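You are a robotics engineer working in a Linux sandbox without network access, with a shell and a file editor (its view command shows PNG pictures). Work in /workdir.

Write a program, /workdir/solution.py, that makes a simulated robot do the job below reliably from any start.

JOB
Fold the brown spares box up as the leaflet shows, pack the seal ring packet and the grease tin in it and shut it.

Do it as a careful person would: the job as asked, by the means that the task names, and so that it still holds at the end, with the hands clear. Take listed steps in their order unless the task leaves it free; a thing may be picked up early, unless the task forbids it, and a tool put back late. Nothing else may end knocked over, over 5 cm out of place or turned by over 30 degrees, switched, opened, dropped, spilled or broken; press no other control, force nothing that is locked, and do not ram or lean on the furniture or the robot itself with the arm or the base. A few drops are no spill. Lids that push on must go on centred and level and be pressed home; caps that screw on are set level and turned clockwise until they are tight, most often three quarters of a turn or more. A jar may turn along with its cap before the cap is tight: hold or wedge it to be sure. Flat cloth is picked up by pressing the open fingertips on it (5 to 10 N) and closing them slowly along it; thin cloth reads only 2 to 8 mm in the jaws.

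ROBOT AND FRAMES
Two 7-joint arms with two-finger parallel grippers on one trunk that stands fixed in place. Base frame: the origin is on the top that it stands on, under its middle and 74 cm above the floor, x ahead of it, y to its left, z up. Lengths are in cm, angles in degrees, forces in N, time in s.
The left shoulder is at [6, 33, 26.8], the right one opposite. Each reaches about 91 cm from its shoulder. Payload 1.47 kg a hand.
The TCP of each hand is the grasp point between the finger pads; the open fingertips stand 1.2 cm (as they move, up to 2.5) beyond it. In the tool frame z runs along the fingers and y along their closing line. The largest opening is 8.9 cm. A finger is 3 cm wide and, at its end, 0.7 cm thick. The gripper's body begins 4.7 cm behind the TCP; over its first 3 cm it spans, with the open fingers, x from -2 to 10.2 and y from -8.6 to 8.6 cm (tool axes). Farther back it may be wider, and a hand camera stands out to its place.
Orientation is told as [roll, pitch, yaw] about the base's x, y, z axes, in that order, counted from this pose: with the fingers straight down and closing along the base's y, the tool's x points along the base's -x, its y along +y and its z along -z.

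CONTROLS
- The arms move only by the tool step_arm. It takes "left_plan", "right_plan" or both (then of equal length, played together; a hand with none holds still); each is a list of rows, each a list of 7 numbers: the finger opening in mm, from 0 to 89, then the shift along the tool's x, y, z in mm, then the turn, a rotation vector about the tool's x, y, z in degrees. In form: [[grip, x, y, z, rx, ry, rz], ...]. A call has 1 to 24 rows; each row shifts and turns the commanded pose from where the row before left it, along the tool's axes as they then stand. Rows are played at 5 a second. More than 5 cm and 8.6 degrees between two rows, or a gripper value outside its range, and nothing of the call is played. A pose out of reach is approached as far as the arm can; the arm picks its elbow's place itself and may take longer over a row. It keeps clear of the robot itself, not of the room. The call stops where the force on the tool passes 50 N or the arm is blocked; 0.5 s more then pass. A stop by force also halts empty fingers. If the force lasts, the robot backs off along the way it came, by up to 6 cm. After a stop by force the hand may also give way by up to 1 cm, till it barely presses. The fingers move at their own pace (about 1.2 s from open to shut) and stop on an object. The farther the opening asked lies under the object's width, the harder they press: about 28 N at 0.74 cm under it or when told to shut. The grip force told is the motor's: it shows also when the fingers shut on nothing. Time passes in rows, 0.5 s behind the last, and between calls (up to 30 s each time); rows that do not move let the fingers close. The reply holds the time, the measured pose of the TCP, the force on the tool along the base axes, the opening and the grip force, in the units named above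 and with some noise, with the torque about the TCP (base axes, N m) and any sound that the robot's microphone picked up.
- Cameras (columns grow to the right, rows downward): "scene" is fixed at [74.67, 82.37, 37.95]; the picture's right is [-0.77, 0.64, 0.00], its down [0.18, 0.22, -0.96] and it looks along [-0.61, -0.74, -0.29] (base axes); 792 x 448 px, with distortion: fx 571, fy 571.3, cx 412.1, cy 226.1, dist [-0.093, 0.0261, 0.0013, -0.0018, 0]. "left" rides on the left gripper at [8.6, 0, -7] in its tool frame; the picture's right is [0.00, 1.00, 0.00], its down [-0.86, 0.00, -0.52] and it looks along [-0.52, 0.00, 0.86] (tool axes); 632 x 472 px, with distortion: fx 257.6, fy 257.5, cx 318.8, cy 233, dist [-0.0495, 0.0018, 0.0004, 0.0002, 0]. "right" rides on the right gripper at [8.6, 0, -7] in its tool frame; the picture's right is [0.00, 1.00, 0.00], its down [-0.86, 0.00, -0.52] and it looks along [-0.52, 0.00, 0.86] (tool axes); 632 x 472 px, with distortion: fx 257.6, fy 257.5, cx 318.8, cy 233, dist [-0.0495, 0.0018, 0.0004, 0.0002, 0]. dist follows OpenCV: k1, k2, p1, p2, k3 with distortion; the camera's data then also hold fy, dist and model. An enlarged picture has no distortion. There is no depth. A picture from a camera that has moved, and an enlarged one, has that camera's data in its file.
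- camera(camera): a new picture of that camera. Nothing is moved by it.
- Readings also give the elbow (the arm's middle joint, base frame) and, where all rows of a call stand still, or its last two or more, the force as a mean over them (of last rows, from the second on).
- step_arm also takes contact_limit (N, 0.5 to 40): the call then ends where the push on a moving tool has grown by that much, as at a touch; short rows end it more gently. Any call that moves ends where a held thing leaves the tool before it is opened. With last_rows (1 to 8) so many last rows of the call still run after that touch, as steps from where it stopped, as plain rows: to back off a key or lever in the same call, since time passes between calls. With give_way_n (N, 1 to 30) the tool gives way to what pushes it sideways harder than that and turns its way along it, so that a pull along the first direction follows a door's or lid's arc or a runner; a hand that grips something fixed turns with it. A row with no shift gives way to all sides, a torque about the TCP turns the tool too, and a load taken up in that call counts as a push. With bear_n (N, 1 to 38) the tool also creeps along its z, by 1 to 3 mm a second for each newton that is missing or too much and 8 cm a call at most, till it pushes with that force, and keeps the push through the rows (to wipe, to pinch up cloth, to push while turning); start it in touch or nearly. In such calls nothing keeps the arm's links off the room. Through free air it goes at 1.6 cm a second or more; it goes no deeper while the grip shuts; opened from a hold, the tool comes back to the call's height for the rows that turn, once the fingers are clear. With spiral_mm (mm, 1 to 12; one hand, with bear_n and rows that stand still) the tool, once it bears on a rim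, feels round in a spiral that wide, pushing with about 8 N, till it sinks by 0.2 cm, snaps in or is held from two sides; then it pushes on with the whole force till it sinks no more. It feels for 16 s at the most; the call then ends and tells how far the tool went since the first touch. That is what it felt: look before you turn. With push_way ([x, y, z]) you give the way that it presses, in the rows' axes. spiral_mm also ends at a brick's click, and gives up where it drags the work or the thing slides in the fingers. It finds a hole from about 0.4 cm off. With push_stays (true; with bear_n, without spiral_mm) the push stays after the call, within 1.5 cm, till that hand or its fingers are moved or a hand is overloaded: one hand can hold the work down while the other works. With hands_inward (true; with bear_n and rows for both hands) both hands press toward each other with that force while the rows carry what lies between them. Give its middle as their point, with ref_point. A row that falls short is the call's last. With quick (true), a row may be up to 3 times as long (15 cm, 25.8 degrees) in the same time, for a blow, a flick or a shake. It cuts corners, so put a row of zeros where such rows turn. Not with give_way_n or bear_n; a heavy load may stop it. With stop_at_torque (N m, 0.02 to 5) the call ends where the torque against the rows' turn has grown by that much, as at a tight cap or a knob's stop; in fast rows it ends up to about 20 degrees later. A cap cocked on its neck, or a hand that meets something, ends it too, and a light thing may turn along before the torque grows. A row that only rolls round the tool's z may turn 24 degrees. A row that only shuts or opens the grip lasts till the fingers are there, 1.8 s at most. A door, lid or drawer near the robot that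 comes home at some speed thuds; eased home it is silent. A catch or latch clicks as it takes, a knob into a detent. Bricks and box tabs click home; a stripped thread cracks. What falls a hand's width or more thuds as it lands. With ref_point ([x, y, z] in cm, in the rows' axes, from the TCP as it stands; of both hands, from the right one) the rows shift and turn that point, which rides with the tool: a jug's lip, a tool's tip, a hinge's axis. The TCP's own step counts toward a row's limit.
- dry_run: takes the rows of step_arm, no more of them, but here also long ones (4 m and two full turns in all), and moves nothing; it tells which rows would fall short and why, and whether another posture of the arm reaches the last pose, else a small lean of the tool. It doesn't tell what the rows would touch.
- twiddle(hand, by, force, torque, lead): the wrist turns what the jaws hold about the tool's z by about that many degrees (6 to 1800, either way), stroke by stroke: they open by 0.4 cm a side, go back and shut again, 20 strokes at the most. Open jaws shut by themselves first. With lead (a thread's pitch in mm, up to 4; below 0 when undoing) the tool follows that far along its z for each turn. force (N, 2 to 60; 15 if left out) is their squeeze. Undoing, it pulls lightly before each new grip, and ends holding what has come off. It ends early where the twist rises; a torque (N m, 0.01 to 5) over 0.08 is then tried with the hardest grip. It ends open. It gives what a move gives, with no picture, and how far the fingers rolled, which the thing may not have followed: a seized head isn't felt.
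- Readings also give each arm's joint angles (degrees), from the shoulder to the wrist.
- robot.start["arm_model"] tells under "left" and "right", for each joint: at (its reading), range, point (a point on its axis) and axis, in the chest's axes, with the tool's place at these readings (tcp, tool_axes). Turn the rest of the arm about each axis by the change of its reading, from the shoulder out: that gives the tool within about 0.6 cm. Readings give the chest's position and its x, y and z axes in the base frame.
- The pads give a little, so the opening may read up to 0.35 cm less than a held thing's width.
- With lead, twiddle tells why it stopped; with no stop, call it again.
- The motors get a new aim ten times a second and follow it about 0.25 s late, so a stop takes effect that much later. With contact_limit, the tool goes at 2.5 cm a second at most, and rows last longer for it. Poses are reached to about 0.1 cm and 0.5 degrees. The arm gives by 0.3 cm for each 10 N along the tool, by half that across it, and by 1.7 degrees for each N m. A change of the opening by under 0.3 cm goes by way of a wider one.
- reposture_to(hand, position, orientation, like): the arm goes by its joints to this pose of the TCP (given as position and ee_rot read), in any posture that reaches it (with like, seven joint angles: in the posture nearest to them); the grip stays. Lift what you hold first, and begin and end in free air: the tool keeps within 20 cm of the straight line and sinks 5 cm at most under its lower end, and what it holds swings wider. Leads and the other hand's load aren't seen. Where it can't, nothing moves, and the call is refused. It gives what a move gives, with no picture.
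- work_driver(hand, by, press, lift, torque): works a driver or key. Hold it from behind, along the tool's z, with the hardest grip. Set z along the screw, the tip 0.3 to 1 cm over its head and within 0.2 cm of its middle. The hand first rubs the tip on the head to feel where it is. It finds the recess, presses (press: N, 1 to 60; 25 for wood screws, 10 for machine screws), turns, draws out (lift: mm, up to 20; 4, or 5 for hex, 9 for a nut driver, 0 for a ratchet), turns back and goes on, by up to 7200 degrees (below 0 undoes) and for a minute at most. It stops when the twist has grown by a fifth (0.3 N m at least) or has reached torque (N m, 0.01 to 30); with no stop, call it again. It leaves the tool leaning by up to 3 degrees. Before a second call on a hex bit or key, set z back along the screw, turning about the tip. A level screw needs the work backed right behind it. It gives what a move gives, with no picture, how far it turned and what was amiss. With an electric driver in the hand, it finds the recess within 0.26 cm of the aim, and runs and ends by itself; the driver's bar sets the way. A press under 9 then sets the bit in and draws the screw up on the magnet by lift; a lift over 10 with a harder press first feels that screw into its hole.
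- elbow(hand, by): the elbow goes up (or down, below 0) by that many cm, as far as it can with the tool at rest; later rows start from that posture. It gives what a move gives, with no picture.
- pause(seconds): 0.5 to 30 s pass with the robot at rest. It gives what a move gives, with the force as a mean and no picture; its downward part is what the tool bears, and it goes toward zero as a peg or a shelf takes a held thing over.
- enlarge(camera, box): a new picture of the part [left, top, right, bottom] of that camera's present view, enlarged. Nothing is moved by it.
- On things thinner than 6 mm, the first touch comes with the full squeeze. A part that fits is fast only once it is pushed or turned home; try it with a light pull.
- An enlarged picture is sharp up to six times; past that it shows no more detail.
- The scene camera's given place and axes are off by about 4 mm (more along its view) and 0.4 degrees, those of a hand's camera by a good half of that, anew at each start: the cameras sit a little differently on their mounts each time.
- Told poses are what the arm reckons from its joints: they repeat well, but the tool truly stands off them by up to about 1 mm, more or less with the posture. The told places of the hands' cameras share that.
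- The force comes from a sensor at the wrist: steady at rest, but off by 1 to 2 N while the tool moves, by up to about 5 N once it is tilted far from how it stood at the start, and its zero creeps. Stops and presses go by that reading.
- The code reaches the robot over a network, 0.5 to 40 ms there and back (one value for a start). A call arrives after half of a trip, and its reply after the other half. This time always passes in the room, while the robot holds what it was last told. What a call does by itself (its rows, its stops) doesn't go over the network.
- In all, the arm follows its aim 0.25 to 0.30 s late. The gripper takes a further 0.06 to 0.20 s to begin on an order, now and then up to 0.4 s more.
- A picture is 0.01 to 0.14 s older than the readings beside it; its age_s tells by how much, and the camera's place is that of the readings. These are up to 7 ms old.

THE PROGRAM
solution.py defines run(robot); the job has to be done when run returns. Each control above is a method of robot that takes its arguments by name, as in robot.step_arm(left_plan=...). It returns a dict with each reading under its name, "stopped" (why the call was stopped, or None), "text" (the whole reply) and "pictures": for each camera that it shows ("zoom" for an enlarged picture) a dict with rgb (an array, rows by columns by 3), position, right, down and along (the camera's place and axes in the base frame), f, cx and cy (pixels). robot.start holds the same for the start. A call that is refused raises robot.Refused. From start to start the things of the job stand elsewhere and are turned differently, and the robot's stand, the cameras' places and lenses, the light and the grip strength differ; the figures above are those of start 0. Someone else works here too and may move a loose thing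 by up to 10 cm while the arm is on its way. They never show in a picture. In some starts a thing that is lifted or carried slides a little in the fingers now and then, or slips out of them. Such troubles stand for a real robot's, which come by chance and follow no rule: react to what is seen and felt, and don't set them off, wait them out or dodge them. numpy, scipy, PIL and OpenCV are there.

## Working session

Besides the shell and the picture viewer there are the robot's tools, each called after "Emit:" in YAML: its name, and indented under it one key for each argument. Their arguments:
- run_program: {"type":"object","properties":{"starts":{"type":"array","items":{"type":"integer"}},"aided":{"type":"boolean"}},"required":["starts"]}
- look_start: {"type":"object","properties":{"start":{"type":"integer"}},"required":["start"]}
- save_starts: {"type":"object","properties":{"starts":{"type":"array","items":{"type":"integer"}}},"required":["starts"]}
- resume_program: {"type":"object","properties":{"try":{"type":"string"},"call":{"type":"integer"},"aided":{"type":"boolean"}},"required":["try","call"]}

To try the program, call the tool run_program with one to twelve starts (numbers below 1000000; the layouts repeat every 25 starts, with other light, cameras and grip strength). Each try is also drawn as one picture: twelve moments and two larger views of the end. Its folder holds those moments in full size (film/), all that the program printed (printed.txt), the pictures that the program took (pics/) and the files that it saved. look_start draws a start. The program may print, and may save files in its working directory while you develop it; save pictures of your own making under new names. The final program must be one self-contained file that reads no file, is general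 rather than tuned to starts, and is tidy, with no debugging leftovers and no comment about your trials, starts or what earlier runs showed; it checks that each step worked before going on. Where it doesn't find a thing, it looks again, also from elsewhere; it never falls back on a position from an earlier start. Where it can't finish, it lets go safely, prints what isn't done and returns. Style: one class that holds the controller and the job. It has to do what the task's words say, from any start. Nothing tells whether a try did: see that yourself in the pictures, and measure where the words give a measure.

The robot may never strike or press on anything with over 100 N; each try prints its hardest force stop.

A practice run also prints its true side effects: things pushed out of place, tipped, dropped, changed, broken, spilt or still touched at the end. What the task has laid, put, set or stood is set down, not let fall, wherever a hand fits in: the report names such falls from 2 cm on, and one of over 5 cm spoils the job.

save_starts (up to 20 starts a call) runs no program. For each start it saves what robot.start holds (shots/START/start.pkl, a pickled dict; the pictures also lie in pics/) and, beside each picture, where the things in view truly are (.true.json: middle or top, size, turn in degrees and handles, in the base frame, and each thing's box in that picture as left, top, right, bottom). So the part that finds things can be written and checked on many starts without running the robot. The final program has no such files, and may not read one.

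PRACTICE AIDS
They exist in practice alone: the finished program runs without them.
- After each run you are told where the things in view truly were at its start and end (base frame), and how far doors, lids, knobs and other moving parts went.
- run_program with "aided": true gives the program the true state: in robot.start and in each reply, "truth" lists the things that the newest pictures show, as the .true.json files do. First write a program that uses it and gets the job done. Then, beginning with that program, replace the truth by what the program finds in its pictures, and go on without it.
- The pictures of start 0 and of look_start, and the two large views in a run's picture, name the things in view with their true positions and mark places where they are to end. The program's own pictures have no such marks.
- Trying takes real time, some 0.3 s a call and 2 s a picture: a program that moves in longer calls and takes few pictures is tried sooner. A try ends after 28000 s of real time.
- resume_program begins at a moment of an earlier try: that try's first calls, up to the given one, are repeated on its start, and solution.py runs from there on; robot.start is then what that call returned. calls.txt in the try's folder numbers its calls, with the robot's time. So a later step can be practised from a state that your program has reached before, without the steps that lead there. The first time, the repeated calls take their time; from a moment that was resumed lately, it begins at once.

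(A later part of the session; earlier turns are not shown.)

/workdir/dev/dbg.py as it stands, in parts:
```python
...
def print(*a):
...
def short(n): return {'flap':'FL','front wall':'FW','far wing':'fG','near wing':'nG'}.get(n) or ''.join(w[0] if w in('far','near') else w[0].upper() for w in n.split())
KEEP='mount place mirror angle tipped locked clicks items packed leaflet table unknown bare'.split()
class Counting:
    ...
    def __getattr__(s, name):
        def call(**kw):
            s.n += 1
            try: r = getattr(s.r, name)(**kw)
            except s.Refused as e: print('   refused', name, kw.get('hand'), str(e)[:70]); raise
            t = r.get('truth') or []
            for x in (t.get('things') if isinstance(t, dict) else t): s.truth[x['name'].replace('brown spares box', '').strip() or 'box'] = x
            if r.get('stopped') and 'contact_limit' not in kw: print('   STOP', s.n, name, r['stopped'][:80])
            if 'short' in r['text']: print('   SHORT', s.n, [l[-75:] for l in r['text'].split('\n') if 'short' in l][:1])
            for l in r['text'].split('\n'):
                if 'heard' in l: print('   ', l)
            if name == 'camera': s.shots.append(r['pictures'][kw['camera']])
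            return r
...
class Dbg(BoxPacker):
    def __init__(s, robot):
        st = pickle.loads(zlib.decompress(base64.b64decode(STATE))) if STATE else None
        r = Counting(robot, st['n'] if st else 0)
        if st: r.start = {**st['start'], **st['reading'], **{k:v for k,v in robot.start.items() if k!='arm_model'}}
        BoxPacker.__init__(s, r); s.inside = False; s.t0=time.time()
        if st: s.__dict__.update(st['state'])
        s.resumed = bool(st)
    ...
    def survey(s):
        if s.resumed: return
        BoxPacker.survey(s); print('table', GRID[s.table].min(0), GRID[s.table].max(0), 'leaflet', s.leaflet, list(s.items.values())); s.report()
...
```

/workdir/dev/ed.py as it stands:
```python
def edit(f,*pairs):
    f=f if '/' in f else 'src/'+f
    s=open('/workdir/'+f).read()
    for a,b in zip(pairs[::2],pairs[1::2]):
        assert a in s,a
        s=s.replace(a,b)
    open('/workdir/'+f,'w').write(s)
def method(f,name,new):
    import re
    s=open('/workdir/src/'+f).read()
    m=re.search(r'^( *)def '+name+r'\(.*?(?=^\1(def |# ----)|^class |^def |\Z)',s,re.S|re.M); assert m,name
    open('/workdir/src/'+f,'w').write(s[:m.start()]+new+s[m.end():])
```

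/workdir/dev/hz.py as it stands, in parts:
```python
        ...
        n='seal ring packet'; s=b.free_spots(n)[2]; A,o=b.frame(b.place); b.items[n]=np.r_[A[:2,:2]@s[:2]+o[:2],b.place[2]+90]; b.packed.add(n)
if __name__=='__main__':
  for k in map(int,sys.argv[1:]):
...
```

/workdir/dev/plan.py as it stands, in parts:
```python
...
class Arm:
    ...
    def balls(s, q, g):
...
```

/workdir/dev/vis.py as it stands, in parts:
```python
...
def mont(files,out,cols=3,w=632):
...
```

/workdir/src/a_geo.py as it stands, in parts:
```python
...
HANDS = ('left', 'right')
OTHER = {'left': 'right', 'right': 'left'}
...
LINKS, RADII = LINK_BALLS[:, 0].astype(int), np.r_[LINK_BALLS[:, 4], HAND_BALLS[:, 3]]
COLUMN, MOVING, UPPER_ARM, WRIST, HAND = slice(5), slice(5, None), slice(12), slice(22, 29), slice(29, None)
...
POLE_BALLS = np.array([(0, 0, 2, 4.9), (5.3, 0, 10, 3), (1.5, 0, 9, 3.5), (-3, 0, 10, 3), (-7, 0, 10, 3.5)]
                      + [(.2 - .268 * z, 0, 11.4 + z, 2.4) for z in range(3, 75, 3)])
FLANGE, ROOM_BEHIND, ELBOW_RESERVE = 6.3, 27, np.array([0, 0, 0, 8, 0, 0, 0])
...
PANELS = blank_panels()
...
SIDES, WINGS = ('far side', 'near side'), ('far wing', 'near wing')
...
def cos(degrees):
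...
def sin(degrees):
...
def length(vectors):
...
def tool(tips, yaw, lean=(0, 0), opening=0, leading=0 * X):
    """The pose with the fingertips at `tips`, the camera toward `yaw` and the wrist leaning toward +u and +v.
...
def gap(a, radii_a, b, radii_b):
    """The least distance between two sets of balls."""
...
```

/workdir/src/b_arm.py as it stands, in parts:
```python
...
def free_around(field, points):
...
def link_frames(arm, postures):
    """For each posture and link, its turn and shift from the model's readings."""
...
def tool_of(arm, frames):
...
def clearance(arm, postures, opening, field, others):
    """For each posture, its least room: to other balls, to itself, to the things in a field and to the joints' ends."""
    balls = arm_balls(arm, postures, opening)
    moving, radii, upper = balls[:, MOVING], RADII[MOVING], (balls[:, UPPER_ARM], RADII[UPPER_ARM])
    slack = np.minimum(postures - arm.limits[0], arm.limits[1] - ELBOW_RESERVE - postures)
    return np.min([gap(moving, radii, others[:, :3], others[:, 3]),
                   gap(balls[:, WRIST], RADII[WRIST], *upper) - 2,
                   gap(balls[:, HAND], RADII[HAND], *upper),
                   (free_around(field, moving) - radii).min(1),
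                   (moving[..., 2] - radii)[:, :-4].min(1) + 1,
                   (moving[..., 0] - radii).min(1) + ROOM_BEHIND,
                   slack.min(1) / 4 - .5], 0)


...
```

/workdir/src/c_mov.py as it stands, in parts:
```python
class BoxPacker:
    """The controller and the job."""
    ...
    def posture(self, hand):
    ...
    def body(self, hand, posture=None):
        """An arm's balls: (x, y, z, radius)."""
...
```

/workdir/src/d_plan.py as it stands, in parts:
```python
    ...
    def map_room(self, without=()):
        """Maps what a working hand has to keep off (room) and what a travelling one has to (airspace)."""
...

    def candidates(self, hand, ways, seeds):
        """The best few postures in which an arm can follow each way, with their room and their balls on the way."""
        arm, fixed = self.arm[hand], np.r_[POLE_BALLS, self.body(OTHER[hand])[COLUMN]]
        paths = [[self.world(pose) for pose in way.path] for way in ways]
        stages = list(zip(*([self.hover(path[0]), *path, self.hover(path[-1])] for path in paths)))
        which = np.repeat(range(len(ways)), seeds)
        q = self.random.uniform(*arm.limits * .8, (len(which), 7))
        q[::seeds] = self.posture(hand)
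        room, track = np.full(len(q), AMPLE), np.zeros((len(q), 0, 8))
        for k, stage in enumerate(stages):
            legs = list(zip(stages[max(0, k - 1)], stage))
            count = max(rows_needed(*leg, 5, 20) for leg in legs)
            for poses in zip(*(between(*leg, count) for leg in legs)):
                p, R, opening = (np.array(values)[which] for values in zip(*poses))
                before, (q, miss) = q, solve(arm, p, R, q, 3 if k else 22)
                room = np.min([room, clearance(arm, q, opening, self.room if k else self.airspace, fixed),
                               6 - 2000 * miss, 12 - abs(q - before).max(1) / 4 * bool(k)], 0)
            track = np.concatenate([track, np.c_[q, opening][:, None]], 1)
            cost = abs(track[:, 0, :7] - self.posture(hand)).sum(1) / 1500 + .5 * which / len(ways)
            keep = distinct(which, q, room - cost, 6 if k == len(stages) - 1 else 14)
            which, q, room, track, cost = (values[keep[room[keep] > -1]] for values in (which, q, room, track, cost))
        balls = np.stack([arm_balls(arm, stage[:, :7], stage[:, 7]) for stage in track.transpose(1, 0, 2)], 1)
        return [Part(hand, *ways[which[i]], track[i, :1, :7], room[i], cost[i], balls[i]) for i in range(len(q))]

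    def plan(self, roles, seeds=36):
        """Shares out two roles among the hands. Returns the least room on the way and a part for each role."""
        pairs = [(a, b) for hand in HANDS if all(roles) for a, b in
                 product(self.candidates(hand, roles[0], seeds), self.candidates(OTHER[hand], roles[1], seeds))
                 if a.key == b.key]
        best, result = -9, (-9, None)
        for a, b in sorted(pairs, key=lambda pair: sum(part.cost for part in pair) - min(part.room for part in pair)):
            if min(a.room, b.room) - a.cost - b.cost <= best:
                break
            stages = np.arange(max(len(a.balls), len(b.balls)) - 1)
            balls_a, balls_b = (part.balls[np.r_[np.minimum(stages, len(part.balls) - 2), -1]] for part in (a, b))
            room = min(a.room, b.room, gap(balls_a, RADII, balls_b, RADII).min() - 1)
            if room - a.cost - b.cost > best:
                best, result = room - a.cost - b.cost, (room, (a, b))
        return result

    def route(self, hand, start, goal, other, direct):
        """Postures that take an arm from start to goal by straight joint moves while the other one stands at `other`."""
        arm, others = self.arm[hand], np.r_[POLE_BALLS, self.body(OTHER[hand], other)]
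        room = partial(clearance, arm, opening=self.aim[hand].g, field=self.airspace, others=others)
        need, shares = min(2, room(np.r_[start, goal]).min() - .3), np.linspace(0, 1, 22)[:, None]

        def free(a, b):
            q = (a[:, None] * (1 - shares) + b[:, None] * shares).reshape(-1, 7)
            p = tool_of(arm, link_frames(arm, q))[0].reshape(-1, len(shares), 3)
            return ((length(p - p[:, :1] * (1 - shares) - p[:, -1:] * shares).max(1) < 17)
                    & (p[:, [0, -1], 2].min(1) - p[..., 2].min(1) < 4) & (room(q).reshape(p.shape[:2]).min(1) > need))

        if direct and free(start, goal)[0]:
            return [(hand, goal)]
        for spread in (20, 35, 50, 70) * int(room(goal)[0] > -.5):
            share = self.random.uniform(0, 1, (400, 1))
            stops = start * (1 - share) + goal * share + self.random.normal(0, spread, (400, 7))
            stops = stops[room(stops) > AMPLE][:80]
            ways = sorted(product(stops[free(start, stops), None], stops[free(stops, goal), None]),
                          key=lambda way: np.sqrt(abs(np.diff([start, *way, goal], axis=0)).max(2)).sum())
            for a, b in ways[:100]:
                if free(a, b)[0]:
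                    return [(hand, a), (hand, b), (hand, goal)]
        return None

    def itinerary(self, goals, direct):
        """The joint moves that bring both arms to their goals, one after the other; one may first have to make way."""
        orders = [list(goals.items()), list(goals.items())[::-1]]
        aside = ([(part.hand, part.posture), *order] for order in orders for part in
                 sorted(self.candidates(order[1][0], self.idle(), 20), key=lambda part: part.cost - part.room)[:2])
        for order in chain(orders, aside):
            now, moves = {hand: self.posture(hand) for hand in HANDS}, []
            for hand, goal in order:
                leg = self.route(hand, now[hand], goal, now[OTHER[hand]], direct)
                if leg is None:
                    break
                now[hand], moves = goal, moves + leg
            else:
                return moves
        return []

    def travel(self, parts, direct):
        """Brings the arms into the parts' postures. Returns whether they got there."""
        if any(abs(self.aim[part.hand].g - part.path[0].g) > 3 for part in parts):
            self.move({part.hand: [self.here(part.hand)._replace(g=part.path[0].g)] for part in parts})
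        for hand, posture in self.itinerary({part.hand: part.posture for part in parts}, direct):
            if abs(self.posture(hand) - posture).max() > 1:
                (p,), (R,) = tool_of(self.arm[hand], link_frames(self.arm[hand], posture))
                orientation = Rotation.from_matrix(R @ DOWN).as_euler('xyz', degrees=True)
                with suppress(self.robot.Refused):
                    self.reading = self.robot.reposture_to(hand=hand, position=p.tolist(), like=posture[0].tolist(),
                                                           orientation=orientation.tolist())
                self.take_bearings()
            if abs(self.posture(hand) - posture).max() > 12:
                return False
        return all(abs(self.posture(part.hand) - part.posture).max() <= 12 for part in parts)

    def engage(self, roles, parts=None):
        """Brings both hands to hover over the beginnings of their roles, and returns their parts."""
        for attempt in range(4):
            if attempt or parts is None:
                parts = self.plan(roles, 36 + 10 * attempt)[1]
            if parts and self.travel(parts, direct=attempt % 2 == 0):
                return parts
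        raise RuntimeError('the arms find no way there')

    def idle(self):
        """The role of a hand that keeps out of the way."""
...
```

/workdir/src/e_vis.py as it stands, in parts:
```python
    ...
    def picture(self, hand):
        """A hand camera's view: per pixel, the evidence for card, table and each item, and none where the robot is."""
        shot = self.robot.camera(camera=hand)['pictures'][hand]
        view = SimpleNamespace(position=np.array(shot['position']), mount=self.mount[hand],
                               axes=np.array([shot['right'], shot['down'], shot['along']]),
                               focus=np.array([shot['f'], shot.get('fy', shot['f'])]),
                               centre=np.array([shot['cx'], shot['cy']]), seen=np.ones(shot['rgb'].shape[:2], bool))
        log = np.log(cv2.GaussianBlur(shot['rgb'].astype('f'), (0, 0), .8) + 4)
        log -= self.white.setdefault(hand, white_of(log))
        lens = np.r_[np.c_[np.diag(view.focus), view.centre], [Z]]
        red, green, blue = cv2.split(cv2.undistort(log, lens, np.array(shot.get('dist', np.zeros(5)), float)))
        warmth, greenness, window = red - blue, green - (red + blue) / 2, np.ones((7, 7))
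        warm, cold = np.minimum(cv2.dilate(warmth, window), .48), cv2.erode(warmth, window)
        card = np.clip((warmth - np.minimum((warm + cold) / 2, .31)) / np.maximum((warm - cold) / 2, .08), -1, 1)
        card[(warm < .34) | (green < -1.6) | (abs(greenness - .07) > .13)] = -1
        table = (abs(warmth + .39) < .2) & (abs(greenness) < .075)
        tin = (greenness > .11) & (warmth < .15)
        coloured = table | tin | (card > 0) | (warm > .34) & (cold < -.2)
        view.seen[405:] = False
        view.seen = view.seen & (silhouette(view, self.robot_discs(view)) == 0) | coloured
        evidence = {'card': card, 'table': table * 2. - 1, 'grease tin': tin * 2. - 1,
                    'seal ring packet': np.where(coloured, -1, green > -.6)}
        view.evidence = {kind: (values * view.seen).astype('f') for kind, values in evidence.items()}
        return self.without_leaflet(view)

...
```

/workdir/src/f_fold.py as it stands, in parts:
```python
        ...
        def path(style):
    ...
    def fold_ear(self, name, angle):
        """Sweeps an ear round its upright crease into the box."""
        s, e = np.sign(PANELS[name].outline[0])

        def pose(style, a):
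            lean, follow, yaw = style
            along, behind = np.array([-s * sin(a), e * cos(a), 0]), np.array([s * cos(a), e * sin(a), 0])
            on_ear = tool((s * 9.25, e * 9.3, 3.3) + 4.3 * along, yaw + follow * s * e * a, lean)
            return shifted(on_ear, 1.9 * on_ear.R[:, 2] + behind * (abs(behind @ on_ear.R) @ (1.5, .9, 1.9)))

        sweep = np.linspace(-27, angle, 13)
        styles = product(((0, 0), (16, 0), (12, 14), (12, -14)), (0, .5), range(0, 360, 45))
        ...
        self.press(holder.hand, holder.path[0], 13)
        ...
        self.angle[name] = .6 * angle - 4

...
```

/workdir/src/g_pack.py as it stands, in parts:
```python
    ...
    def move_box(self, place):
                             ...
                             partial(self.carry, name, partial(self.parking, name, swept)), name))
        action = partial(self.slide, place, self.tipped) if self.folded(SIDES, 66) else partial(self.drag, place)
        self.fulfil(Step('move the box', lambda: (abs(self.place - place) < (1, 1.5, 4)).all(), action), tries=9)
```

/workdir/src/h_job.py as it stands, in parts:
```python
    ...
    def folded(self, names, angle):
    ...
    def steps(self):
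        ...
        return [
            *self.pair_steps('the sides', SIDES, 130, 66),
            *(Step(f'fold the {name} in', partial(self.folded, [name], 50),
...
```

```bash
cd /workdir; bash dev/l 050_start10 v | tail -14 | cut -c1-160; cat >> dev/hz.py <<'EOF'
import zlib,base64
def load(f):
    st=pickle.loads(zlib.decompress(base64.b64decode(open(f).read())))
    b=BoxPacker(SimpleNamespace(start={**st['start'],**st['reading']})); b.__dict__.update(st['state']); b.truth=st['truth']; return b
def why(b,h,q=None,field=None):
    q=b.posture(h) if q is None else q; B=b.body(h,q); out=[]
    def near(A,C,ia=0):
        d=length(A[:,None,:3]-C[:,:3])-A[:,3:]-C[:,3]; i,j=np.unravel_index(d.argmin(),d.shape); return '%.1f(%d,%d)'%(d.min(),i+ia,j)
    f=free_around(b.room if field is None else field,B[5:,:3])-B[5:,3]
    print(h,q[0],'other',near(B[5:],b.body(OTHER[h]),5),'pole',near(B[5:],POLE_BALLS,5),'wrist',near(B[WRIST],B[UPPER_ARM],22),'hand',near(B[HAND],B[UPPER_ARM],29),'field %.1f(%d)'%(f.min(),f.argmin()+5))
EOF
python3 - <<'EOF'
import sys; sys.path.insert(0,'/workdir/dev')
from hz import *
b=load('runs/050_start10/s132.st'); b.map_room()
for h in HANDS: why(b,h); print(b.aim[h].p)
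EOF
tail -14 runs/050_start10/calls.txt | tr '\n' ';'
```

```text
  room 2.8 [(r, ((0, 0), 0, 0)), (l)]
     . 115 l[-0.2 0.2 3.6] [-0.3 0. -0.1] 
     . 116 l[-1.6 1. 9.1] [-0.3 0. -0.1] 
     . 117 l[-1.1 -0.1 12.1] [-0.3 0. -0.1] 
     . 118 l[-1. -0.3 12.] r[-0.4 -0.4 -0.2] fFE=145 [-0.3 0. -0.1] 
     . 120 l[-0.7 -0. 12.1] r[0. -0.2 -0.4] fS=73 fFE=83 [-0.3 0. -0.1] 
     . 122 l[0.2 0. -0.1] r[-0.2 0.1 0.] [-0.3 0. -0.1] 
   refused reposture_to right it found no way there; nothing moved
   refused reposture_to right it found no way there; nothing moved
   refused reposture_to right it found no way there; nothing moved
   refused reposture_to right it found no way there; nothing moved
  #132 t237 [23.8 7.8 -0.5] err [0.3 -0. 0.1] fS=79/73 fFE=83/83
Stopped: the arms find no way there. Not done: fold the far back ear in; fold the near back ear in; fold the near front ear in; roll the front wall over; lock t
END t238 real 248 cpu 17
left [ 122.6   46.4 -105.5  152.3 -115.3  -63.4  148.9] other 4.8(22,35) pole 6.5(13,15) wrist 12.9(25,4) hand 14.3(31,4) field 4.3(6)
[23.9 13.2 10.4]
right [ 47.8 -25.    2.3 130.9   7.8  56.7  71.2] other 4.8(35,22) pole 18.3(6,9) wrist 22.7(22,10) hand 26.5(34,4) field 9.4(15)
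[31.3  0.7 32.5]
116 213.0 s step_arm;117 213.8 s step_arm;118 218.6 s step_arm;119 222.1 s pause;120 224.3 s step_arm;121 225.3 s pause;122 226.8 s step_arm;123 228.9 s step_arm;124 230.9 s reposture_to;125 233.2 s reposture_to;126 234.0 s reposture_to;127 236.3 s reposture_to;128 237.2 s reposture_to;129 238.1 s step_arm;
```

```bash
cd /workdir; ls runs/050_start10/film | tr '\n' ' '; python3 dev/vis.py 2 500 $(ls runs/050_start10/film/*.png | tail -3 | head -2)
```

```text
00_0s.png 01_23s.png 02_37s.png 03_57s.png 04_77s.png 05_91s.png 06_108s.png 07_121s.png 08_149s.png 09_182s.png 10_205s.png 11_238s.png 
```

View /tmp/a.png

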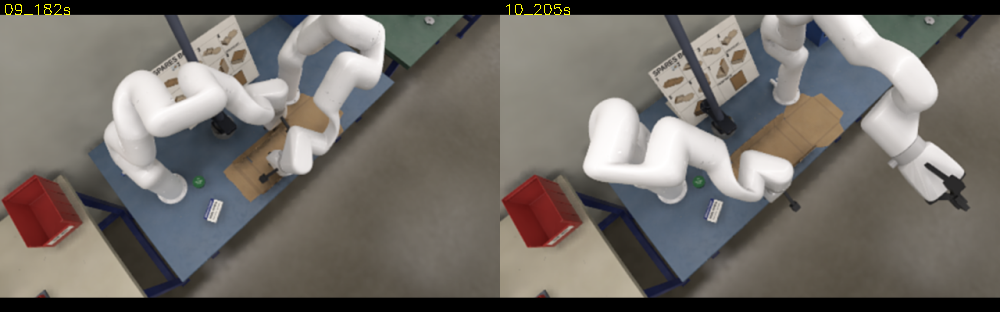

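```bash
cd /workdir; python3 - <<'EOF'
exec(open('dev/ed.py').read())
edit('b_arm.py','"""For each posture, its least room: to other balls, to itself, to the things in a field and to the joints\' ends."""','"""Each posture\'s room: to other balls, to itself (twice), in a field, over the table, behind, to the joints\' ends."""',
"""    return np.min([gap(moving, radii, others[:, :3], others[:, 3]),
                   gap(balls[:, WRIST], RADII[WRIST], *upper) - 2,
                   gap(balls[:, HAND], RADII[HAND], *upper),
                   (free_around(field, moving) - radii).min(1),
                   (moving[..., 2] - radii)[:, :-4].min(1) + 1,
                   (moving[..., 0] - radii).min(1) + ROOM_BEHIND,
                   slack.min(1) / 4 - .5], 0)""","""    return np.c_[gap(moving, radii, others[:, :3], others[:, 3]),
                 gap(balls[:, WRIST], RADII[WRIST], *upper) - 2,
                 gap(balls[:, HAND], RADII[HAND], *upper),
                 (free_around(field, moving) - radii).min(1),
                 (moving[..., 2] - radii)[:, :-4].min(1) + 1,
                 (moving[..., 0] - radii).min(1) + ROOM_BEHIND,
                 slack.min(1) / 4 - .5]""")
edit('d_plan.py',"else self.airspace, fixed),","else self.airspace, fixed).min(1),","/ 1500 + .5 * which","/ 1000 + .5 * which")
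method('d_plan.py','route','''    def route(self, hand, start, goal, other, direct):
        """Postures that take an arm from start to goal by straight joint moves while the other one stands at `other`."""
        arm, others = self.arm[hand], np.r_[POLE_BALLS, self.body(OTHER[hand], other)]
        room = partial(clearance, arm, opening=self.aim[hand].g, field=self.airspace, others=others)
        need = np.minimum((6, 3, 3, 2, 2, 2, .5), room(np.r_[start, goal]).min(0) - .3)
        shares = np.linspace(0, 1, 22)[:, None]

        def free(a, b):
            q = (a[:, None] * (1 - shares) + b[:, None] * shares).reshape(-1, 7)
            p = tool_of(arm, link_frames(arm, q))[0].reshape(-1, len(shares), 3)
            straight = length(p - p[:, :1] * (1 - shares) - p[:, -1:] * shares) < 17
            level = p[..., 2] > p[:, [0, -1], 2].min(1, keepdims=True) - 4
            return (straight & level & (room(q) > need).all(1).reshape(level.shape)).all(1)

        if room(goal).min() < -1:
            return None
        if direct and free(start, goal)[0]:
            return [(hand, goal)]
        for spread in 15, 25, 40, 60, 80:
            share = self.random.uniform(0, 1, (1500, 1))
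            stops = start * (1 - share) + goal * share + self.random.normal(0, spread, (len(share), 7))
            p, R = tool_of(arm, link_frames(arm, stops))
            stops = stops[(abs(p - (30, 0, 35)) < (24, 52, 25)).all(1) & (R[:, 2, 2] < 0)]
            stops = stops[(room(stops) > need + 1).all(1)][:80]
            ways = sorted(product(stops[free(start, stops), None], stops[free(stops, goal), None]),
                          key=lambda way: np.sqrt(abs(np.diff([start, *way, goal], axis=0)).max(2)).sum())
            for a, b in ways[:100]:
                if free(a, b)[0]:
                    return [(hand, a), (hand, b), (hand, goal)]
        return None

''')
edit('d_plan.py',"def itinerary(self, goals, direct):","def itinerary(self, goals, direct):","orders = [list(goals.items()), list(goals.items())[::-1]]","orders = goals, goals[::-1]",
"self.itinerary({part.hand: part.posture for part in parts}, direct)","self.itinerary([(part.hand, part.posture) for part in parts], direct)",
"""        for attempt in range(4):
            if attempt or parts is None:
                parts = self.plan(roles, 36 + 10 * attempt)[1]
            if parts and self.travel(parts, direct=attempt % 2 == 0):
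""","""        for attempt in range(6):
            if attempt or parts is None:
                parts = self.plan(roles)[1]
            if parts and self.travel(sorted(parts, key=lambda part: part.hand, reverse=attempt % 2), attempt < 2):
""","def plan(self, roles, seeds=36):","def plan(self, roles):","roles[0], seeds)","roles[0])","roles[1], seeds)","roles[1])","def candidates(self, hand, ways, seeds):","def candidates(self, hand, ways, seeds=36):","self.idle(), 20)","self.idle())")
edit('dev/dbg.py',"KEEP='mount","KEEP='white mount","except s.Refused as e: print('   refused', name, kw.get('hand'), str(e)[:70]); raise","except s.Refused as e: s.n -= 1; print('   refused', s.n, kw.get('hand'), np.round(kw.get('like',0)), str(e)[:70]); raise",
"s.__dict__.update(st['state'])","s.__dict__.update({k:v for k,v in st['state'].items() if v is not None})")
EOF
ls runs/050_start10/*.st; sed -n '104,108p' runs/050_start10/calls.txt; bash dev/mk "" runs/050_start10/s106.st
```

```text
runs/050_start10/s106.st
runs/050_start10/s132.st
runs/050_start10/s16.st
runs/050_start10/s42.st
runs/050_start10/s60.st
runs/050_start10/s85.st
104 192.9 s reposture_to
105 192.9 s camera
106 193.0 s camera
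107 197.7 s step_arm
108 199.7 s reposture_to
```

```bash
cd /workdir; sed -i 's/        if s.resumed: return$/        if s.resumed: return s.white or s.inspect()/' dev/dbg.py; bash dev/mk "" runs/050_start10/s106.st
```

```text
(no output)
```

Emit:
resume_program:
  try: "050_start10"
  call: 106
  aided: true

```text
start 10: the program ran to its end; ended at 428 s after 136 calls; force stops 0; side effects: none; picture: runs/051_start10/film.png
truly, at the start (base frame, cm): brown spares box middle [23.7, 7.5, 0.2], turned 1.0 degrees; seal ring packet middle [24.5, -26.1, 0.9], turned 120.0 degrees; brown spares box inside top [23.7, 7.7, 0.3], turned 1.0 degrees; grease tin middle [11.6, -23.1, 0.9], turned -118.0 degrees; brown spares box right side middle [35.6, 7.7, 0.2], turned to 0.0 degrees (shut 90.0, open 0.0); brown spares box right front ear middle [35.7, -4.6, 0.2], turned to -0.0 degrees (shut 90.0, open 0.0); brown spares box right back ear middle [35.4, 19.9, 0.2], turned to 0.0 degrees (shut 90.0, open 0.0); brown spares box front wall middle [23.9, -4.8, 0.2], turned to -0.0 degrees (shut 90.0, open 0.0); brown spares box back wall middle [23.6, 19.9, 0.2], turned to -0.0 degrees (shut 90.0, open 0.0); brown spares box wall top middle [23.9, -7.8, 0.2], turned to -0.0 degrees (shut 90.0, open 0.0); brown spares box inner wall middle [24.0, -10.7, 0.2], turned to -0.0 degrees (shut 90.0, open 0.0); brown spares box right lid wing middle [34.2, 32.1, 0.2], turned to 0.0 degrees (shut 90.0, open 0.0); brown spares box lid middle [23.5, 31.7, 0.2], turned to 0.0 degrees (shut 90.0, open 0.0); brown spares box left side middle [11.9, 7.4, 0.2], turned to 0.0 degrees (shut 90.0, open 0.0); brown spares box left front ear middle [12.1,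 -4.9, 0.2], turned to -0.0 degrees (shut 90.0, open 0.0); brown spares box left back ear middle [11.8, 19.6, 0.2], turned to 0.0 degrees (shut 90.0, open 0.0)
truly, at the end (base frame, cm): brown spares box middle [24.4, 7.6, 0.2], turned 0.0 degrees; seal ring packet middle [24.5, -26.1, 0.9], turned 120.0 degrees; brown spares box inside top [24.4, 7.8, 0.3], turned 0.0 degrees; grease tin middle [11.6, -23.1, 0.9], turned -118.0 degrees; brown spares box left front ear middle [14.5, -4.7, 2.7], turned to 0.0 degrees (shut 90.0, open 0.0); brown spares box left side middle [14.4, 7.6, 2.7], turned to 71.5 degrees (shut 90.0, open 0.0); brown spares box right lid wing middle [35.1, 32.1, 0.2], turned to 0.0 degrees (shut 90.0, open 0.0); brown spares box right back ear middle [31.4, 17.1, 3.5], turned to 87.5 degrees (shut 90.0, open 0.0); brown spares box left back ear middle [17.2, 16.7, 3.6], turned to 93.3 degrees (shut 90.0, open 0.0); brown spares box right front ear middle [31.5, -2.0, 3.5], turned to 83.4 degrees (shut 90.0, open 0.0); brown spares box front wall middle [24.5, -4.7, 0.2], turned to 0.1 degrees (shut 90.0, open 0.0); brown spares box wall top middle [24.5, -7.7, 0.2], turned to 0.0 degrees (shut 90.0, open 0.0); brown spares box lid middle [24.3, 31.7, 0.2], turned to -0.0 degrees (shut 90.0, open 0.0); brown spares box inner wall middle [24.5, -10.7, 0.2], turned to 0.0 degrees (shut 90.0, open 0.0); brown spares box right side middle [34.3, 7.6, 2.7], turned to 75.2 degrees (shut 90.0, open 0.0); brown spares box back wall middle [24.4, 19.9, 0.2], turned to 0.0 degrees (shut 90.0, open 0.0)
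truly, parts that move: brown spares box right side turns from 90 (shut) to 0 (open) degrees: 0 at the start, 0 to 130.2 on the way, 75.2 at the end; brown spares box right front ear turns from 90 (shut) to 0 (open) degrees: -0 at the start, -0 to 147.2 on the way, 83.4 at the end; brown spares box right back ear turns from 90 (shut) to 0 (open) degrees: 0 at the start, 0 to 154.1 on the way, 87.5 at the end; brown spares box front wall turns from 90 (shut) to 0 (open) degrees: -0 at the start, -0 to 0.2 on the way, 0.1 at the end; brown spares box back wall turns from 90 (shut) to 0 (open) degrees: -0 at the start, -0.4 to 0.1 on the way, 0 at the end; brown spares box wall top turns from 90 (shut) to 0 (open) degrees: -0 at the start, -0 to 0.1 on the way, 0 at the end; brown spares box inner wall turns from 90 (shut) to 0 (open) degrees: -0 at the start, -0 to -0 on the way, 0 at the end; brown spares box right lid wing turns from 90 (shut) to 0 (open) degrees: 0 at the start, 0 to 0 on the way, 0 at the end
```

```bash
cd /workdir; bash dev/l | cut -c1-170 | head -90
```

```text
  #109 t194 [23.8 7.7 -0.5] err [0.3 -0.1 0.1] fS=78/76 nS=74/75 nG=4/nan
FOLD THE FAR FRONT EAR IN
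  room 2.8 [(r, ((0, 0), 0, 315)), (l)]
  #137 t243 [23.7 7.7 -0.6] err [0.2 -0.1 -0.1] fFE=83/84 nG=4/0
FOLD THE FAR BACK EAR IN
  room 2.8 [(l, ((16, 0), 0, 0)), (r)]
  #161 t286 [23.6 7.7 -0.8] err [0.1 -0.1 -0.2] fS=72/70 fBE=94/88
FOLD THE NEAR BACK EAR IN
  room 1.5 [(r, ((0, 0), 0, 180)), (l)]
  #189 t340 [23.6 7.7 -0.8] err [0.1 -0.1 -0.2] nS=72/72 nBE=92/93
FOLD THE NEAR FRONT EAR IN
  room 1.7 [(r, ((16, 0), 0, 0)), (l)]
Trying to fold the near front ear in: something is in the way.
  #206 t371 [23.6 7.7 -1.] err [-0. -0.1 -0.4] 
FOLD THE NEAR FRONT EAR IN
  room 1.6 [(r, ((16, 0), 0, 0)), (l)]
Trying to fold the near front ear in: something is in the way.
  #218 t392 [23.6 7.7 -1.] err [0. -0.1 -0.4] 
FOLD THE NEAR FRONT EAR IN
  room 1.7 [(r, ((16, 0), 0, 0)), (l)]
Trying to fold the near front ear in: something is in the way.
  #230 t410 [23.7 7.7 -0.9] err [0.1 -0.1 -0.3] fBE=86/86
FOLD THE NEAR FRONT EAR IN
  room 1.7 [(r, ((16, 0), 0, 0)), (l)]
Trying to fold the near front ear in: something is in the way.
  #242 t428 [24.5 7.6 -0.1] err [0.1 -0.1 -0.1] fS=74/75
Stopped: could not fold the near front ear in. Not done: fold the near front ear in; roll the front wall over; lock the front wall; fold the back wall up; start the creas
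END t428 real 254 cpu 24
```

```bash
cd /workdir; python3 - <<'EOF'
exec(open('dev/ed.py').read())
edit('f_fold.py',"""        s, e = np.sign(PANELS[name].outline[0])
""","""        (s, e), wall = np.sign(PANELS[name].outline[0]), self.angle[PANELS[name].parent]
        up, out = np.array([(s * cos(wall), 0, sin(wall)), (s * sin(wall), 0, -cos(wall))])
""","""np.array([-s * sin(a), e * cos(a), 0]), np.array([s * cos(a), e * sin(a), 0])
            on_ear = tool((s * 9.25, e * 9.3, 3.3) + 4.3 * along,""","""e * cos(a) * Y - sin(a) * out, e * sin(a) * Y + cos(a) * out
            on_ear = tool((s * 9.15, e * 9.3, .15) + 3.2 * up + 4.3 * along,""","np.linspace(-27, angle, 13)","np.linspace(-22, angle, 13)")
edit('h_job.py',"SIDES, 130, 66","SIDES, 134, 62")
edit('g_pack.py',"self.folded(SIDES, 66)","self.folded(SIDES, 62)")
EOF
bash dev/mk "" runs/051_start10/s189.st
```

```text
(no output)
```

Emit:
resume_program:
  try: "051_start10"
  call: 189
  aided: true

```text
start 10: the program ran to its end; ended at 1199 s after 523 calls; force stops 3, the hardest at 63 N; side effects: none; picture: runs/052_start10/film.png
truly, at the start (base frame, cm): brown spares box middle [23.7, 7.5, 0.2], turned 1.0 degrees; seal ring packet middle [24.5, -26.1, 0.9], turned 120.0 degrees; brown spares box inside top [23.7, 7.7, 0.3], turned 1.0 degrees; grease tin middle [11.6, -23.1, 0.9], turned -118.0 degrees; brown spares box right side middle [35.6, 7.7, 0.2], turned to 0.0 degrees (shut 90.0, open 0.0); brown spares box right front ear middle [35.7, -4.6, 0.2], turned to -0.0 degrees (shut 90.0, open 0.0); brown spares box right back ear middle [35.4, 19.9, 0.2], turned to 0.0 degrees (shut 90.0, open 0.0); brown spares box front wall middle [23.9, -4.8, 0.2],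 turned to -0.0 degrees (shut 90.0, open 0.0); brown spares box back wall middle [23.6, 19.9, 0.2], turned to -0.0 degrees (shut 90.0, open 0.0); brown spares box wall top middle [23.9, -7.8, 0.2], turned to -0.0 degrees (shut 90.0, open 0.0); brown spares box inner wall middle [24.0, -10.7, 0.2], turned to -0.0 degrees (shut 90.0, open 0.0); brown spares box right lid wing middle [34.2, 32.1, 0.2], turned to 0.0 degrees (shut 90.0, open 0.0); brown spares box lid middle [23.5, 31.7, 0.2], turned to 0.0 degrees (shut 90.0, open 0.0); brown spares box left side middle [11.9, 7.4, 0.2], turned to 0.0 degrees (shut 90.0, open 0.0); brown spares box left front ear middle [12.1, -4.9, 0.2], turned to -0.0 degrees (shut 90.0, open 0.0); brown spares box left back ear middle [11.8, 19.6, 0.2], turned to 0.0 degrees (shut 90.0, open 0.0)
truly, at the end (base frame, cm): brown spares box middle [25.0, -4.3, 0.2], turned -6.0 degrees; seal ring packet middle [26.9, -6.9, 1.2], turned 84.0 degrees; brown spares box inside top [25.0, -4.2, 0.3], turned -6.0 degrees; grease tin middle [20.4, -5.4, 1.2], turned -173.0 degrees; brown spares box lid flap middle [27.5, 19.9, 19.4], turned to 69.2 degrees (shut 90.0, open 0.0); brown spares box right lid wing middle [35.5, 13.0, 11.9], turned to 90.1 degrees (shut 90.0, open 0.0); brown spares box lid middle [27.0, 15.3, 10.3], turned to 16.3 degrees (shut 90.0, open 0.0); brown spares box left lid wing middle [17.7, 14.9, 11.9], turned to 75.8 degrees (shut 90.0, open 0.0); brown spares box wall top middle [24.0, -13.6, 5.5], turned to 77.9 degrees (shut 90.0, open 0.0); brown spares box left front ear middle [17.8, -13.0, 2.9], turned to 89.9 degrees (shut 90.0, open 0.0); brown spares box inner wall middle [24.1, -13.3, 3.0], turned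 to 101.1 degrees (shut 90.0, open 0.0); brown spares box left side middle [15.8, -3.4, 2.8], turned to 88.5 degrees (shut 90.0, open 0.0); brown spares box front wall middle [24.0, -14.0, 2.8], turned to 89.6 degrees (shut 90.0, open 0.0); brown spares box right front ear middle [30.2, -14.3, 2.8], turned to 89.6 degrees (shut 90.0, open 0.0); brown spares box left back ear middle [19.7, 5.4, 2.9], turned to 93.0 degrees (shut 90.0, open 0.0); brown spares box right side middle [34.1, -5.3, 2.8], turned to 89.7 degrees (shut 90.0, open 0.0)
truly, parts that move: brown spares box right side turns from 90 (shut) to 0 (open) degrees: 0 at the start, 0 to 90.2 on the way, 89.7 at the end; brown spares box right front ear turns from 90 (shut) to 0 (open) degrees: -0 at the start, -0 to 146.6 on the way, 89.6 at the end; brown spares box right back ear turns from 90 (shut) to 0 (open) degrees: 0 at the start, 0 to 153.9 on the way, 87.9 at the end; brown spares box front wall turns from 90 (shut) to 0 (open) degrees: -0 at the start, -0 to 90.5 on the way, 89.6 at the end; brown spares box back wall turns from 90 (shut) to 0 (open) degrees: -0 at the start, -0.2 to 90.7 on the way, 35 at the end; brown spares box wall top turns from 90 (shut) to 0 (open) degrees: -0 at the start, -0 to 96.7 on the way, 77.9 at the end; brown spares box inner wall turns from 90 (shut) to 0 (open) degrees: -0 at the start, -0 to 108.6 on the way, 101.1 at the end; brown spares box right lid wing turns from 90 (shut) to 0 (open) degrees: 0 at the start, 0 to 158.4 on the way, 90.1 at the end
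```

```bash
cd /workdir; bash dev/l | cut -c1-170 | head -70
```

```text
FOLD THE NEAR FRONT EAR IN
  room 1.5 [(r, ((12, -14), 0, 270)), (l)]
  #218 t387 [23.6 7.7 -0.9] err [0.1 -0.1 -0.3] fS=71/70 fFE=84/83 fBE=92/88 nS=72/72 nFE=84/83 nBE=92/93
ROLL THE FRONT WALL OVER
  room 2.8 [(r, (5, 0, 0)), (l)]
   STOP 241 step_arm stopped in row 3 (right hand): the held thing left the tool; the commanded pose 
   STOP 244 step_arm stopped in row 4 (right hand): the held thing left the tool; the commanded pose 
  #259 t460 [22.8 7.7 -0.9] err [0.1 -0.1 -0.3] FW=90/90 WT=90/73 IW=90/106 fS=89/88 fFE=90/90 nS=90/88 nFE=90/90
LOCK THE FRONT WALL
  room 2.8 [(r, 0), (l)]
    heard: click, click
   refused 272 left [118. -54. -11. 118. -46. 167. 85.] it found no way there; nothing moved
  #278 t488 [22.8 7.7 -0.9] err [-0. -0.1 -0.3] WT=90/81 IW=90/98
FOLD THE BACK WALL UP
  room 1.3 -> [23. -3. 0.] 2.8 0s
MOVE THE BOX
  room 2.8 [(r), (l)]
  #296 t514 [23.1 -3. -0.5] err [0. -0.1 -0.5] 
  room 2.8 [(r, (12, -90)), (l)]
  #348 t588 [23.1 -2.9 -0.5] err [0. -0.1 -0.5] TIPtilt20 BW=21/30 L=11/-2 nG=16/0
START THE CREASES OF THE WINGS
  room 2.8 [(l, (23.5, 0, -15)), (r, (23.5, 0, -15))]
  #371 t625 [25.1 -5.9 -16.9] err [3. -2.4 -15.7] fG=18/1 nG=38/42
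RAISE THE WINGS
  room 2.7 [(l, (26, 0, 15)), (r, (26, 180, -15))]
  #389 t667 [24.4 -6.1 -16.8] err [0. -0.1 -0.5] BW=24/23 L=-4/-3 FL=16/-0 fG=48/44 nG=80/81
FOLD THE FAR WING UPRIGHT
  room 2.8 [(l, (28.5, 0, 15)), (r)]
  #411 t703 [24.4 -6.1 -16.4] err [-0. 0.1 -0.7] fG=94/93
FOLD THE FLAP
  room 1.9 [(l, [(5, 0, 0)]), (r)]
  #441 t764 [24.2 -6. -17.] err [0. 0. -0.2] BW=30/26 FL=78/82 fG=93/90
PACK THE SEAL RING PACKET
  room 2.8 [(l), (r)]
   STOP 450 step_arm stopped in row 1 (left hand): the held thing left the tool; the commanded pose i
Trying to pack the seal ring packet: stopped in row 1 (left hand): the held thing left the tool; the commanded pose is now the measured one.
  #459 t792 [24.3 -6. -16.9] err [0.1 0. -0.1] FL=98/82
PACK THE SEAL RING PACKET
  room 2.6 [(l), (r)]
   SHORT 466 ["ow 2: the arm would meet the robots body; short by 0.7 cm and 0.0 degrees)"]
Trying to pack the seal ring packet: an arm fell short.
  #474 t813 [24.2 -6. -17.1] err [0. 0. -0.3] 
PACK THE SEAL RING PACKET
  room 2.5 [(l), (r)]
   SHORT 484 ["ow 2: the arm would meet the robots body; short by 0.7 cm and 0.0 degrees)"]
Trying to pack the seal ring packet: an arm fell short.
  #493 t840 [24.3 -6.1 -17.1] err [0.1 -0. -0.3] 
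PACK THE SEAL RING PACKET
  room 2.1 [(l), (r)]
  #514 t872 [24.3 -6.1 -16.9] err [0.1 -0.1 -0.1] 
PACK THE GREASE TIN
   refused 518 right [45. 17. -27. 148. -158. -60. -1.] it found no way there; nothing moved
   refused 518 right [37. 16. -18. 148. -160. -59. 2.] it found no way there; nothing moved
   refused 522 right [37. 16. -18. 148. -160. -59. 2.] it found no way there; nothing moved
  room 2.0 [(r), (l)]
   SHORT 525 ["ow 3: the arm would meet the robots body; short by 1.9 cm and 2.0 degrees)"]
Trying to pack the grease tin: an arm fell short.
  #533 t903 [24.3 -6.1 -16.9] err [0.1 -0.1 -0.1] 
PACK THE GREASE TIN
   refused 537 right [65. 21. -44. 148. -155. -63. -9.] it found no way there; nothing moved
   refused 539 right [74. 25. -55. 148. -151. -65. -15.] it found no way there; nothing moved
   refused 543 right [78. 28. -60. 149. -149. -67. -18.] it found no way there; nothing moved
  disturbed
   refused 556 right [27. 15. -8. 148. -162. -59. 5.] it found no way there; nothing moved
   refused 556 right [25. 15. -6. 148. -162. -58. 6.] it found no way there; nothing moved
   refused 561 right [25. 15. -6. 148. -162. -58. 6.] it found no way there; nothing moved
   refused 563 right [25. 15. -5. 148. -162. -58. 6.] it found no way there; nothing moved
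   refused 567 right [52. 18. -35. 149. -156. -61. -4.] it found no way there; nothing moved
   refused 569 right [-114. -22. 130. 150. -152. -63. -11.] it found no way there; nothing moved
Trying to pack the grease tin: the arms find no way there.
```

```bash
cd /workdir; bash dev/l | cut -c1-130 | tail -n +71 | grep -v refused | head -34; bash dev/l 052_start10 v | sed -n '/#296/,/#389/p' | cut -c1-110 | awk 'NR%3==0 || NR>36'
```

```text
  #576 t968 [24.3 -6.2 -16.9] err [0.1 -0.1 -0.1] 
PACK THE GREASE TIN
  room 1.4 [(r), (l)]
  #600 t1012 [24.2 -6.2 -17.] err [0. -0.1 -0.2] 
SHUT THE LID
  room 2.2 [(l, (3, 0, 0)), (r, (3, 0, 15))]
  #627 t1070 [24.2 -6.2 -16.8] err [0.1 0.1 -0.5] BW=4/24 L=28/-1 FL=71/83
SHUT THE LID
  room 2.2 [(l, (3, 0, 0)), (r, (3, 0, 15))]
   STOP 637 step_arm stopped in row 19 (left hand): the force on the tool passed its limit at 61 N (t
Trying to shut the lid: stopped in row 19 (left hand): the force on the tool passed its limit at 61 N (the readings are from after
  #643 t1100 [22.3 -8.1 -19.] err [-0.2 -0.3 -0.4] BW=30/38 L=28/16 FL=25/83
SHUT THE LID
  room 0.1 [(l, (0, 0, 0)), (r, (3, 180, 28))]
   STOP 654 step_arm stopped in row 6 (left hand): the force on the tool passed its limit at 56 N (th
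Trying to shut the lid: stopped in row 6 (left hand): the force on the tool passed its limit at 56 N (the readings are from after 
  #660 t1130 [20.6 -10.4 -21.4] err [0. -0.1 -0.2] FL=29/69 nG=78/77
SHUT THE LID
  room -0.9 -> [23. -3. 0.] 2.8 1s
MOVE THE BOX
  room 2.8 [(r), (l)]
  #676 t1160 [23. -2. -0.2] err [-0.1 0.9 -0.2] FW=81/90 BW=30/31
  room 2.8 [(l, (0, 0, 15)), (r, (3, 0, 28))]
   STOP 688 step_arm stopped in row 6 (left hand): the force on the tool passed its limit at 63 N (th
Trying to shut the lid: stopped in row 6 (left hand): the force on the tool passed its limit at 63 N (the readings are from after 
  #697 t1199 [25.1 -3.6 -6.1] err [0. 0.7 -0.4] WT=90/78 IW=90/101 BW=30/35
Stopped: could not shut the lid. Not done: fold the flap; shut the lid
END t1199 real 710 cpu 63
     . 305 l[-0.8 -0.1 1.4] [-0. 0.1 0.5] 
     . 308 l[-2. 1. 15.6] r[0.2 -0.2 0.4] [-0. 0.1 0.5] 
     . 311 l[-1.9 1.8 15.6] r[-1. -3.3 0.5] [-0. 0.1 0.5] tilt7
     . 314 l[-1.8 1.9 15.7] r[-0.6 -6.4 1.2] [-0. 0.1 0.5] tilt7
     . 317 l[-2.1 2.1 15.5] r[-0.2 -7.3 2.] BW=15 [-0. 0.1 0.5] tilt15
     . 320 l[-1.9 1.8 15.3] r[-0.7 -5.7 2.2] BW=22 [-0. 0.1 0.5] tilt22
     . 323 l[-2. 1.9 15.7] r[-1.4 -3.3 1.1] [-0. 0.1 0.5] tilt22
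     . 326 l[-1.7 1.9 15.7] r[-1.2 -3.3 1.1] [-0. 0.1 0.5] tilt22
     . 329 l[-1.8 1.9 15.5] r[-1.1 -4.5 3.4] BW=37 [-0. 0.1 0.5] tilt37
     . 332 l[-1.9 1.8 15.8] r[0. -2.4 4.] BW=60 [-0. 0.1 0.5] tilt60
     . 335 l[-1.8 1.9 15.3] r[0.2 -1.2 4.5] BW=82 [-0. 0.1 0.5] tilt82
     . 339 l[-0.3 0.2 0.3] r[-0.2 -0.2 0.2] [-0. 0.1 0.5] tilt20
  #348 t588 [23.1 -2.9 -0.5] err [0. -0.1 -0.5] TIPtilt20 BW=21/30 L=11/-2 nG=16/0
START THE CREASES OF THE WINGS
  room 2.8 [(l, (23.5, 0, -15)), (r, (23.5, 0, -15))]
     . 356 l[-0. 0.1 0.2] [-0. 0.1 0.5] tilt20
     . 357 l[0.1 -0.3 0.1] [-0. 0.1 0.5] tilt20
     . 358 l[0. -0.4 0.1] [-0. 0.1 0.5] tilt20
     . 359 l[0.5 -0.1 -0.3] [-0. 0.1 0.5] tilt20
     . 360 r[-0.3 -0.8 2.6] [-0. 0.1 0.5] tilt20
     . 361 l[20.5 2.8 0.3] r[-6.2 -2.1 5.8] [-0. -0.1 -0.6] tilt20
     . 362 l[19.8 0.3 0.2] r[-18.5 -0.4 4.4] fG=3 [-0.7 -0.1 -1.2] tilt20
     . 363 l[24.6 0.1 0.2] r[-20.2 -1.4 6.4] fG=6 [-0.7 -0.2 -1.2] tilt20
     . 364 l[6.6 0.2 0.5] r[-4.8 -0.6 3.3] BW=26 nG=87 [-1.9 -0.2 -0.7] tilt28
     . 365 l[0.2 -0.1 0.] r[0.3 -0.4 0.] BW=29 fG=1 nG=42 [-1. -0.5 -0.6] 
     . 366 l[-0.1 0.4 0.4] r[0.3 -0.6 0.4] [-1. -0.5 -0.6] 
  #371 t625 [25.1 -5.9 -16.9] err [3. -2.4 -15.7] fG=18/1 nG=38/42
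RAISE THE WINGS
  room 2.7 [(l, (26, 0, 15)), (r, (26, 180, -15))]
     . 378 l[3.6 0.6 -0.8] r[-4.1 -0.6 1.6] nG=78 [-0.6 -0.4 -0.1] tilt6
     . 379 l[13.7 0.1 0.1] r[-14.9 0.5 2.4] BW=27 L=10 fG=5 nG=103 [-0.2 -0. -0.7] tilt13
     . 380 l[3.8 1.6 1.3] r[-2.9 -1.1 1.8] BW=23 L=-1 fG=95 nG=120 [0.5 -0.7 3.] tilt10
     . 381 l[-0.3 -0.2 -0.2] r[-0.2 0.1 0.] fG=44 nG=81 [-0.7 -0.2 0.6] 
     . 382 l[-0.1 -0.1 -0.5] r[-0.1 0.1 0.2] [-0.7 -0.2 0.6] 
  #389 t667 [24.4 -6.1 -16.8] err [0. -0.1 -0.5] BW=24/23 L=-4/-3 FL=16/-0 fG=48/44 nG=80/81
```

```bash
cd /workdir; cat > dev/vw.py <<'EOF'
import sys; sys.path.insert(0,'/workdir/dev')
from hz import *
def views_of(f):
    V=pickle.loads(zlib.decompress(open(f,'rb').read())); b=load(re.sub(r'v(\d+)\.vw',r's\1.st',f)); post=dict(b.__dict__); b.__dict__.update({k:v for k,v in V['prior'].items() if v is not None and k!='white'})
    vs=[]
    for h,s in zip(HANDS,V['shots']):
        s['rgb']=cv2.imdecode(s['rgb'],1); b.robot=SimpleNamespace(camera=lambda camera:{'pictures':{h:s}}); vs.append(b.picture(h)); vs[-1].rgb=s['rgb']
        vs[-1].und=cv2.undistort(s['rgb'],np.r_[np.c_[np.diag(vs[-1].focus),vs[-1].centre],[Z]],np.array(s['dist'],float))
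    return b,vs,V
if __name__=='__main__':
    from vis import mont
    ims=[]
    for f in sys.argv[3:]:
        b,vs,V=views_of(f)
        for v in vs:
            im=v.und[:,:,::-1].copy()
            for m,c in ((v.evidence['card']>0,(0,255,0)),(~v.seen,(255,0,255))):
                cv2.drawContours(im,cv2.findContours(m.astype('u1'),cv2.RETR_LIST,cv2.CHAIN_APPROX_NONE)[0],-1,c,1)
            ims.append(im[:380,40:-40])
    mont(ims,'/tmp/a.png',int(sys.argv[1]),int(sys.argv[2]))
EOF
python3 dev/vw.py 3 480 runs/052_start10/v{348,600,660}.vw;  bash dev/l 052_start10 v | sed -n '/#600/,/#643/p' | cut -c1-110
```

```text
  #600 t1012 [24.2 -6.2 -17.] err [0. -0.1 -0.2] 
SHUT THE LID
  room 2.2 [(l, (3, 0, 0)), (r, (3, 0, 15))]
     . 609 l[-0.2 -0.4 -0.2] r[0. -0.1 -0.6] [-0. 0.1 0.2] 
     . 612 l[-0.2 0. 0.1] BW=24 L=-1 [-0.1 -0.1 0.7] 
     . 613 r[0.1 0. -0.6] [-0.1 -0.1 0.7] 
     . 614 l[0.1 -0.3 0.] [-0.1 -0.1 0.7] 
     . 615 r[0.1 -0.1 -0.4] [-0.1 -0.1 0.7] 
     . 616 l[0.1 0. 0.4] [-0.1 -0.1 0.7] 
     . 617 l[-0. -0.3 0.3] [-0.1 -0.1 0.7] 
     . 618 l[0.2 -0.2 -0.2] [-0.1 -0.1 0.7] 
     . 619 l[0. -0.4 -0.1] [-0.1 -0.1 0.7] 
     . 620 l[-0.1 -0.1 0.1] [-0.1 -0.1 0.7] 
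     . 622 l[0.1 0. 0.2] r[0.1 0.1 -0.4] [-0.1 -0.1 0.7] 
  #627 t1070 [24.2 -6.2 -16.8] err [0.1 0.1 -0.5] BW=4/24 L=28/-1 FL=71/83
SHUT THE LID
  room 2.2 [(l, (3, 0, 0)), (r, (3, 0, 15))]
     . 635 l[0. 0. -0.1] r[0.1 -1.2 0.6] [-0.1 -0.1 0.5] 
   STOP 637 step_arm stopped in row 19 (left hand): the force on the tool passed its limit at 61 N (t
     . 637 l[-1.2 3.8 3.4] r[0.3 -2.6 1.] BW=91 L=40 fBE=96 [0.2 -0.2 -1.3] tilt1
Trying to shut the lid: stopped in row 19 (left hand): the force on the tool passed its limit at 61 N (the rea
     . 638 l[0.3 0.5 0.5] r[-0.1 -0. 0.2] [0.2 -0.7 -1.9] 
  #643 t1100 [22.3 -8.1 -19.] err [-0.2 -0.3 -0.4] BW=30/38 L=28/16 FL=25/83
```

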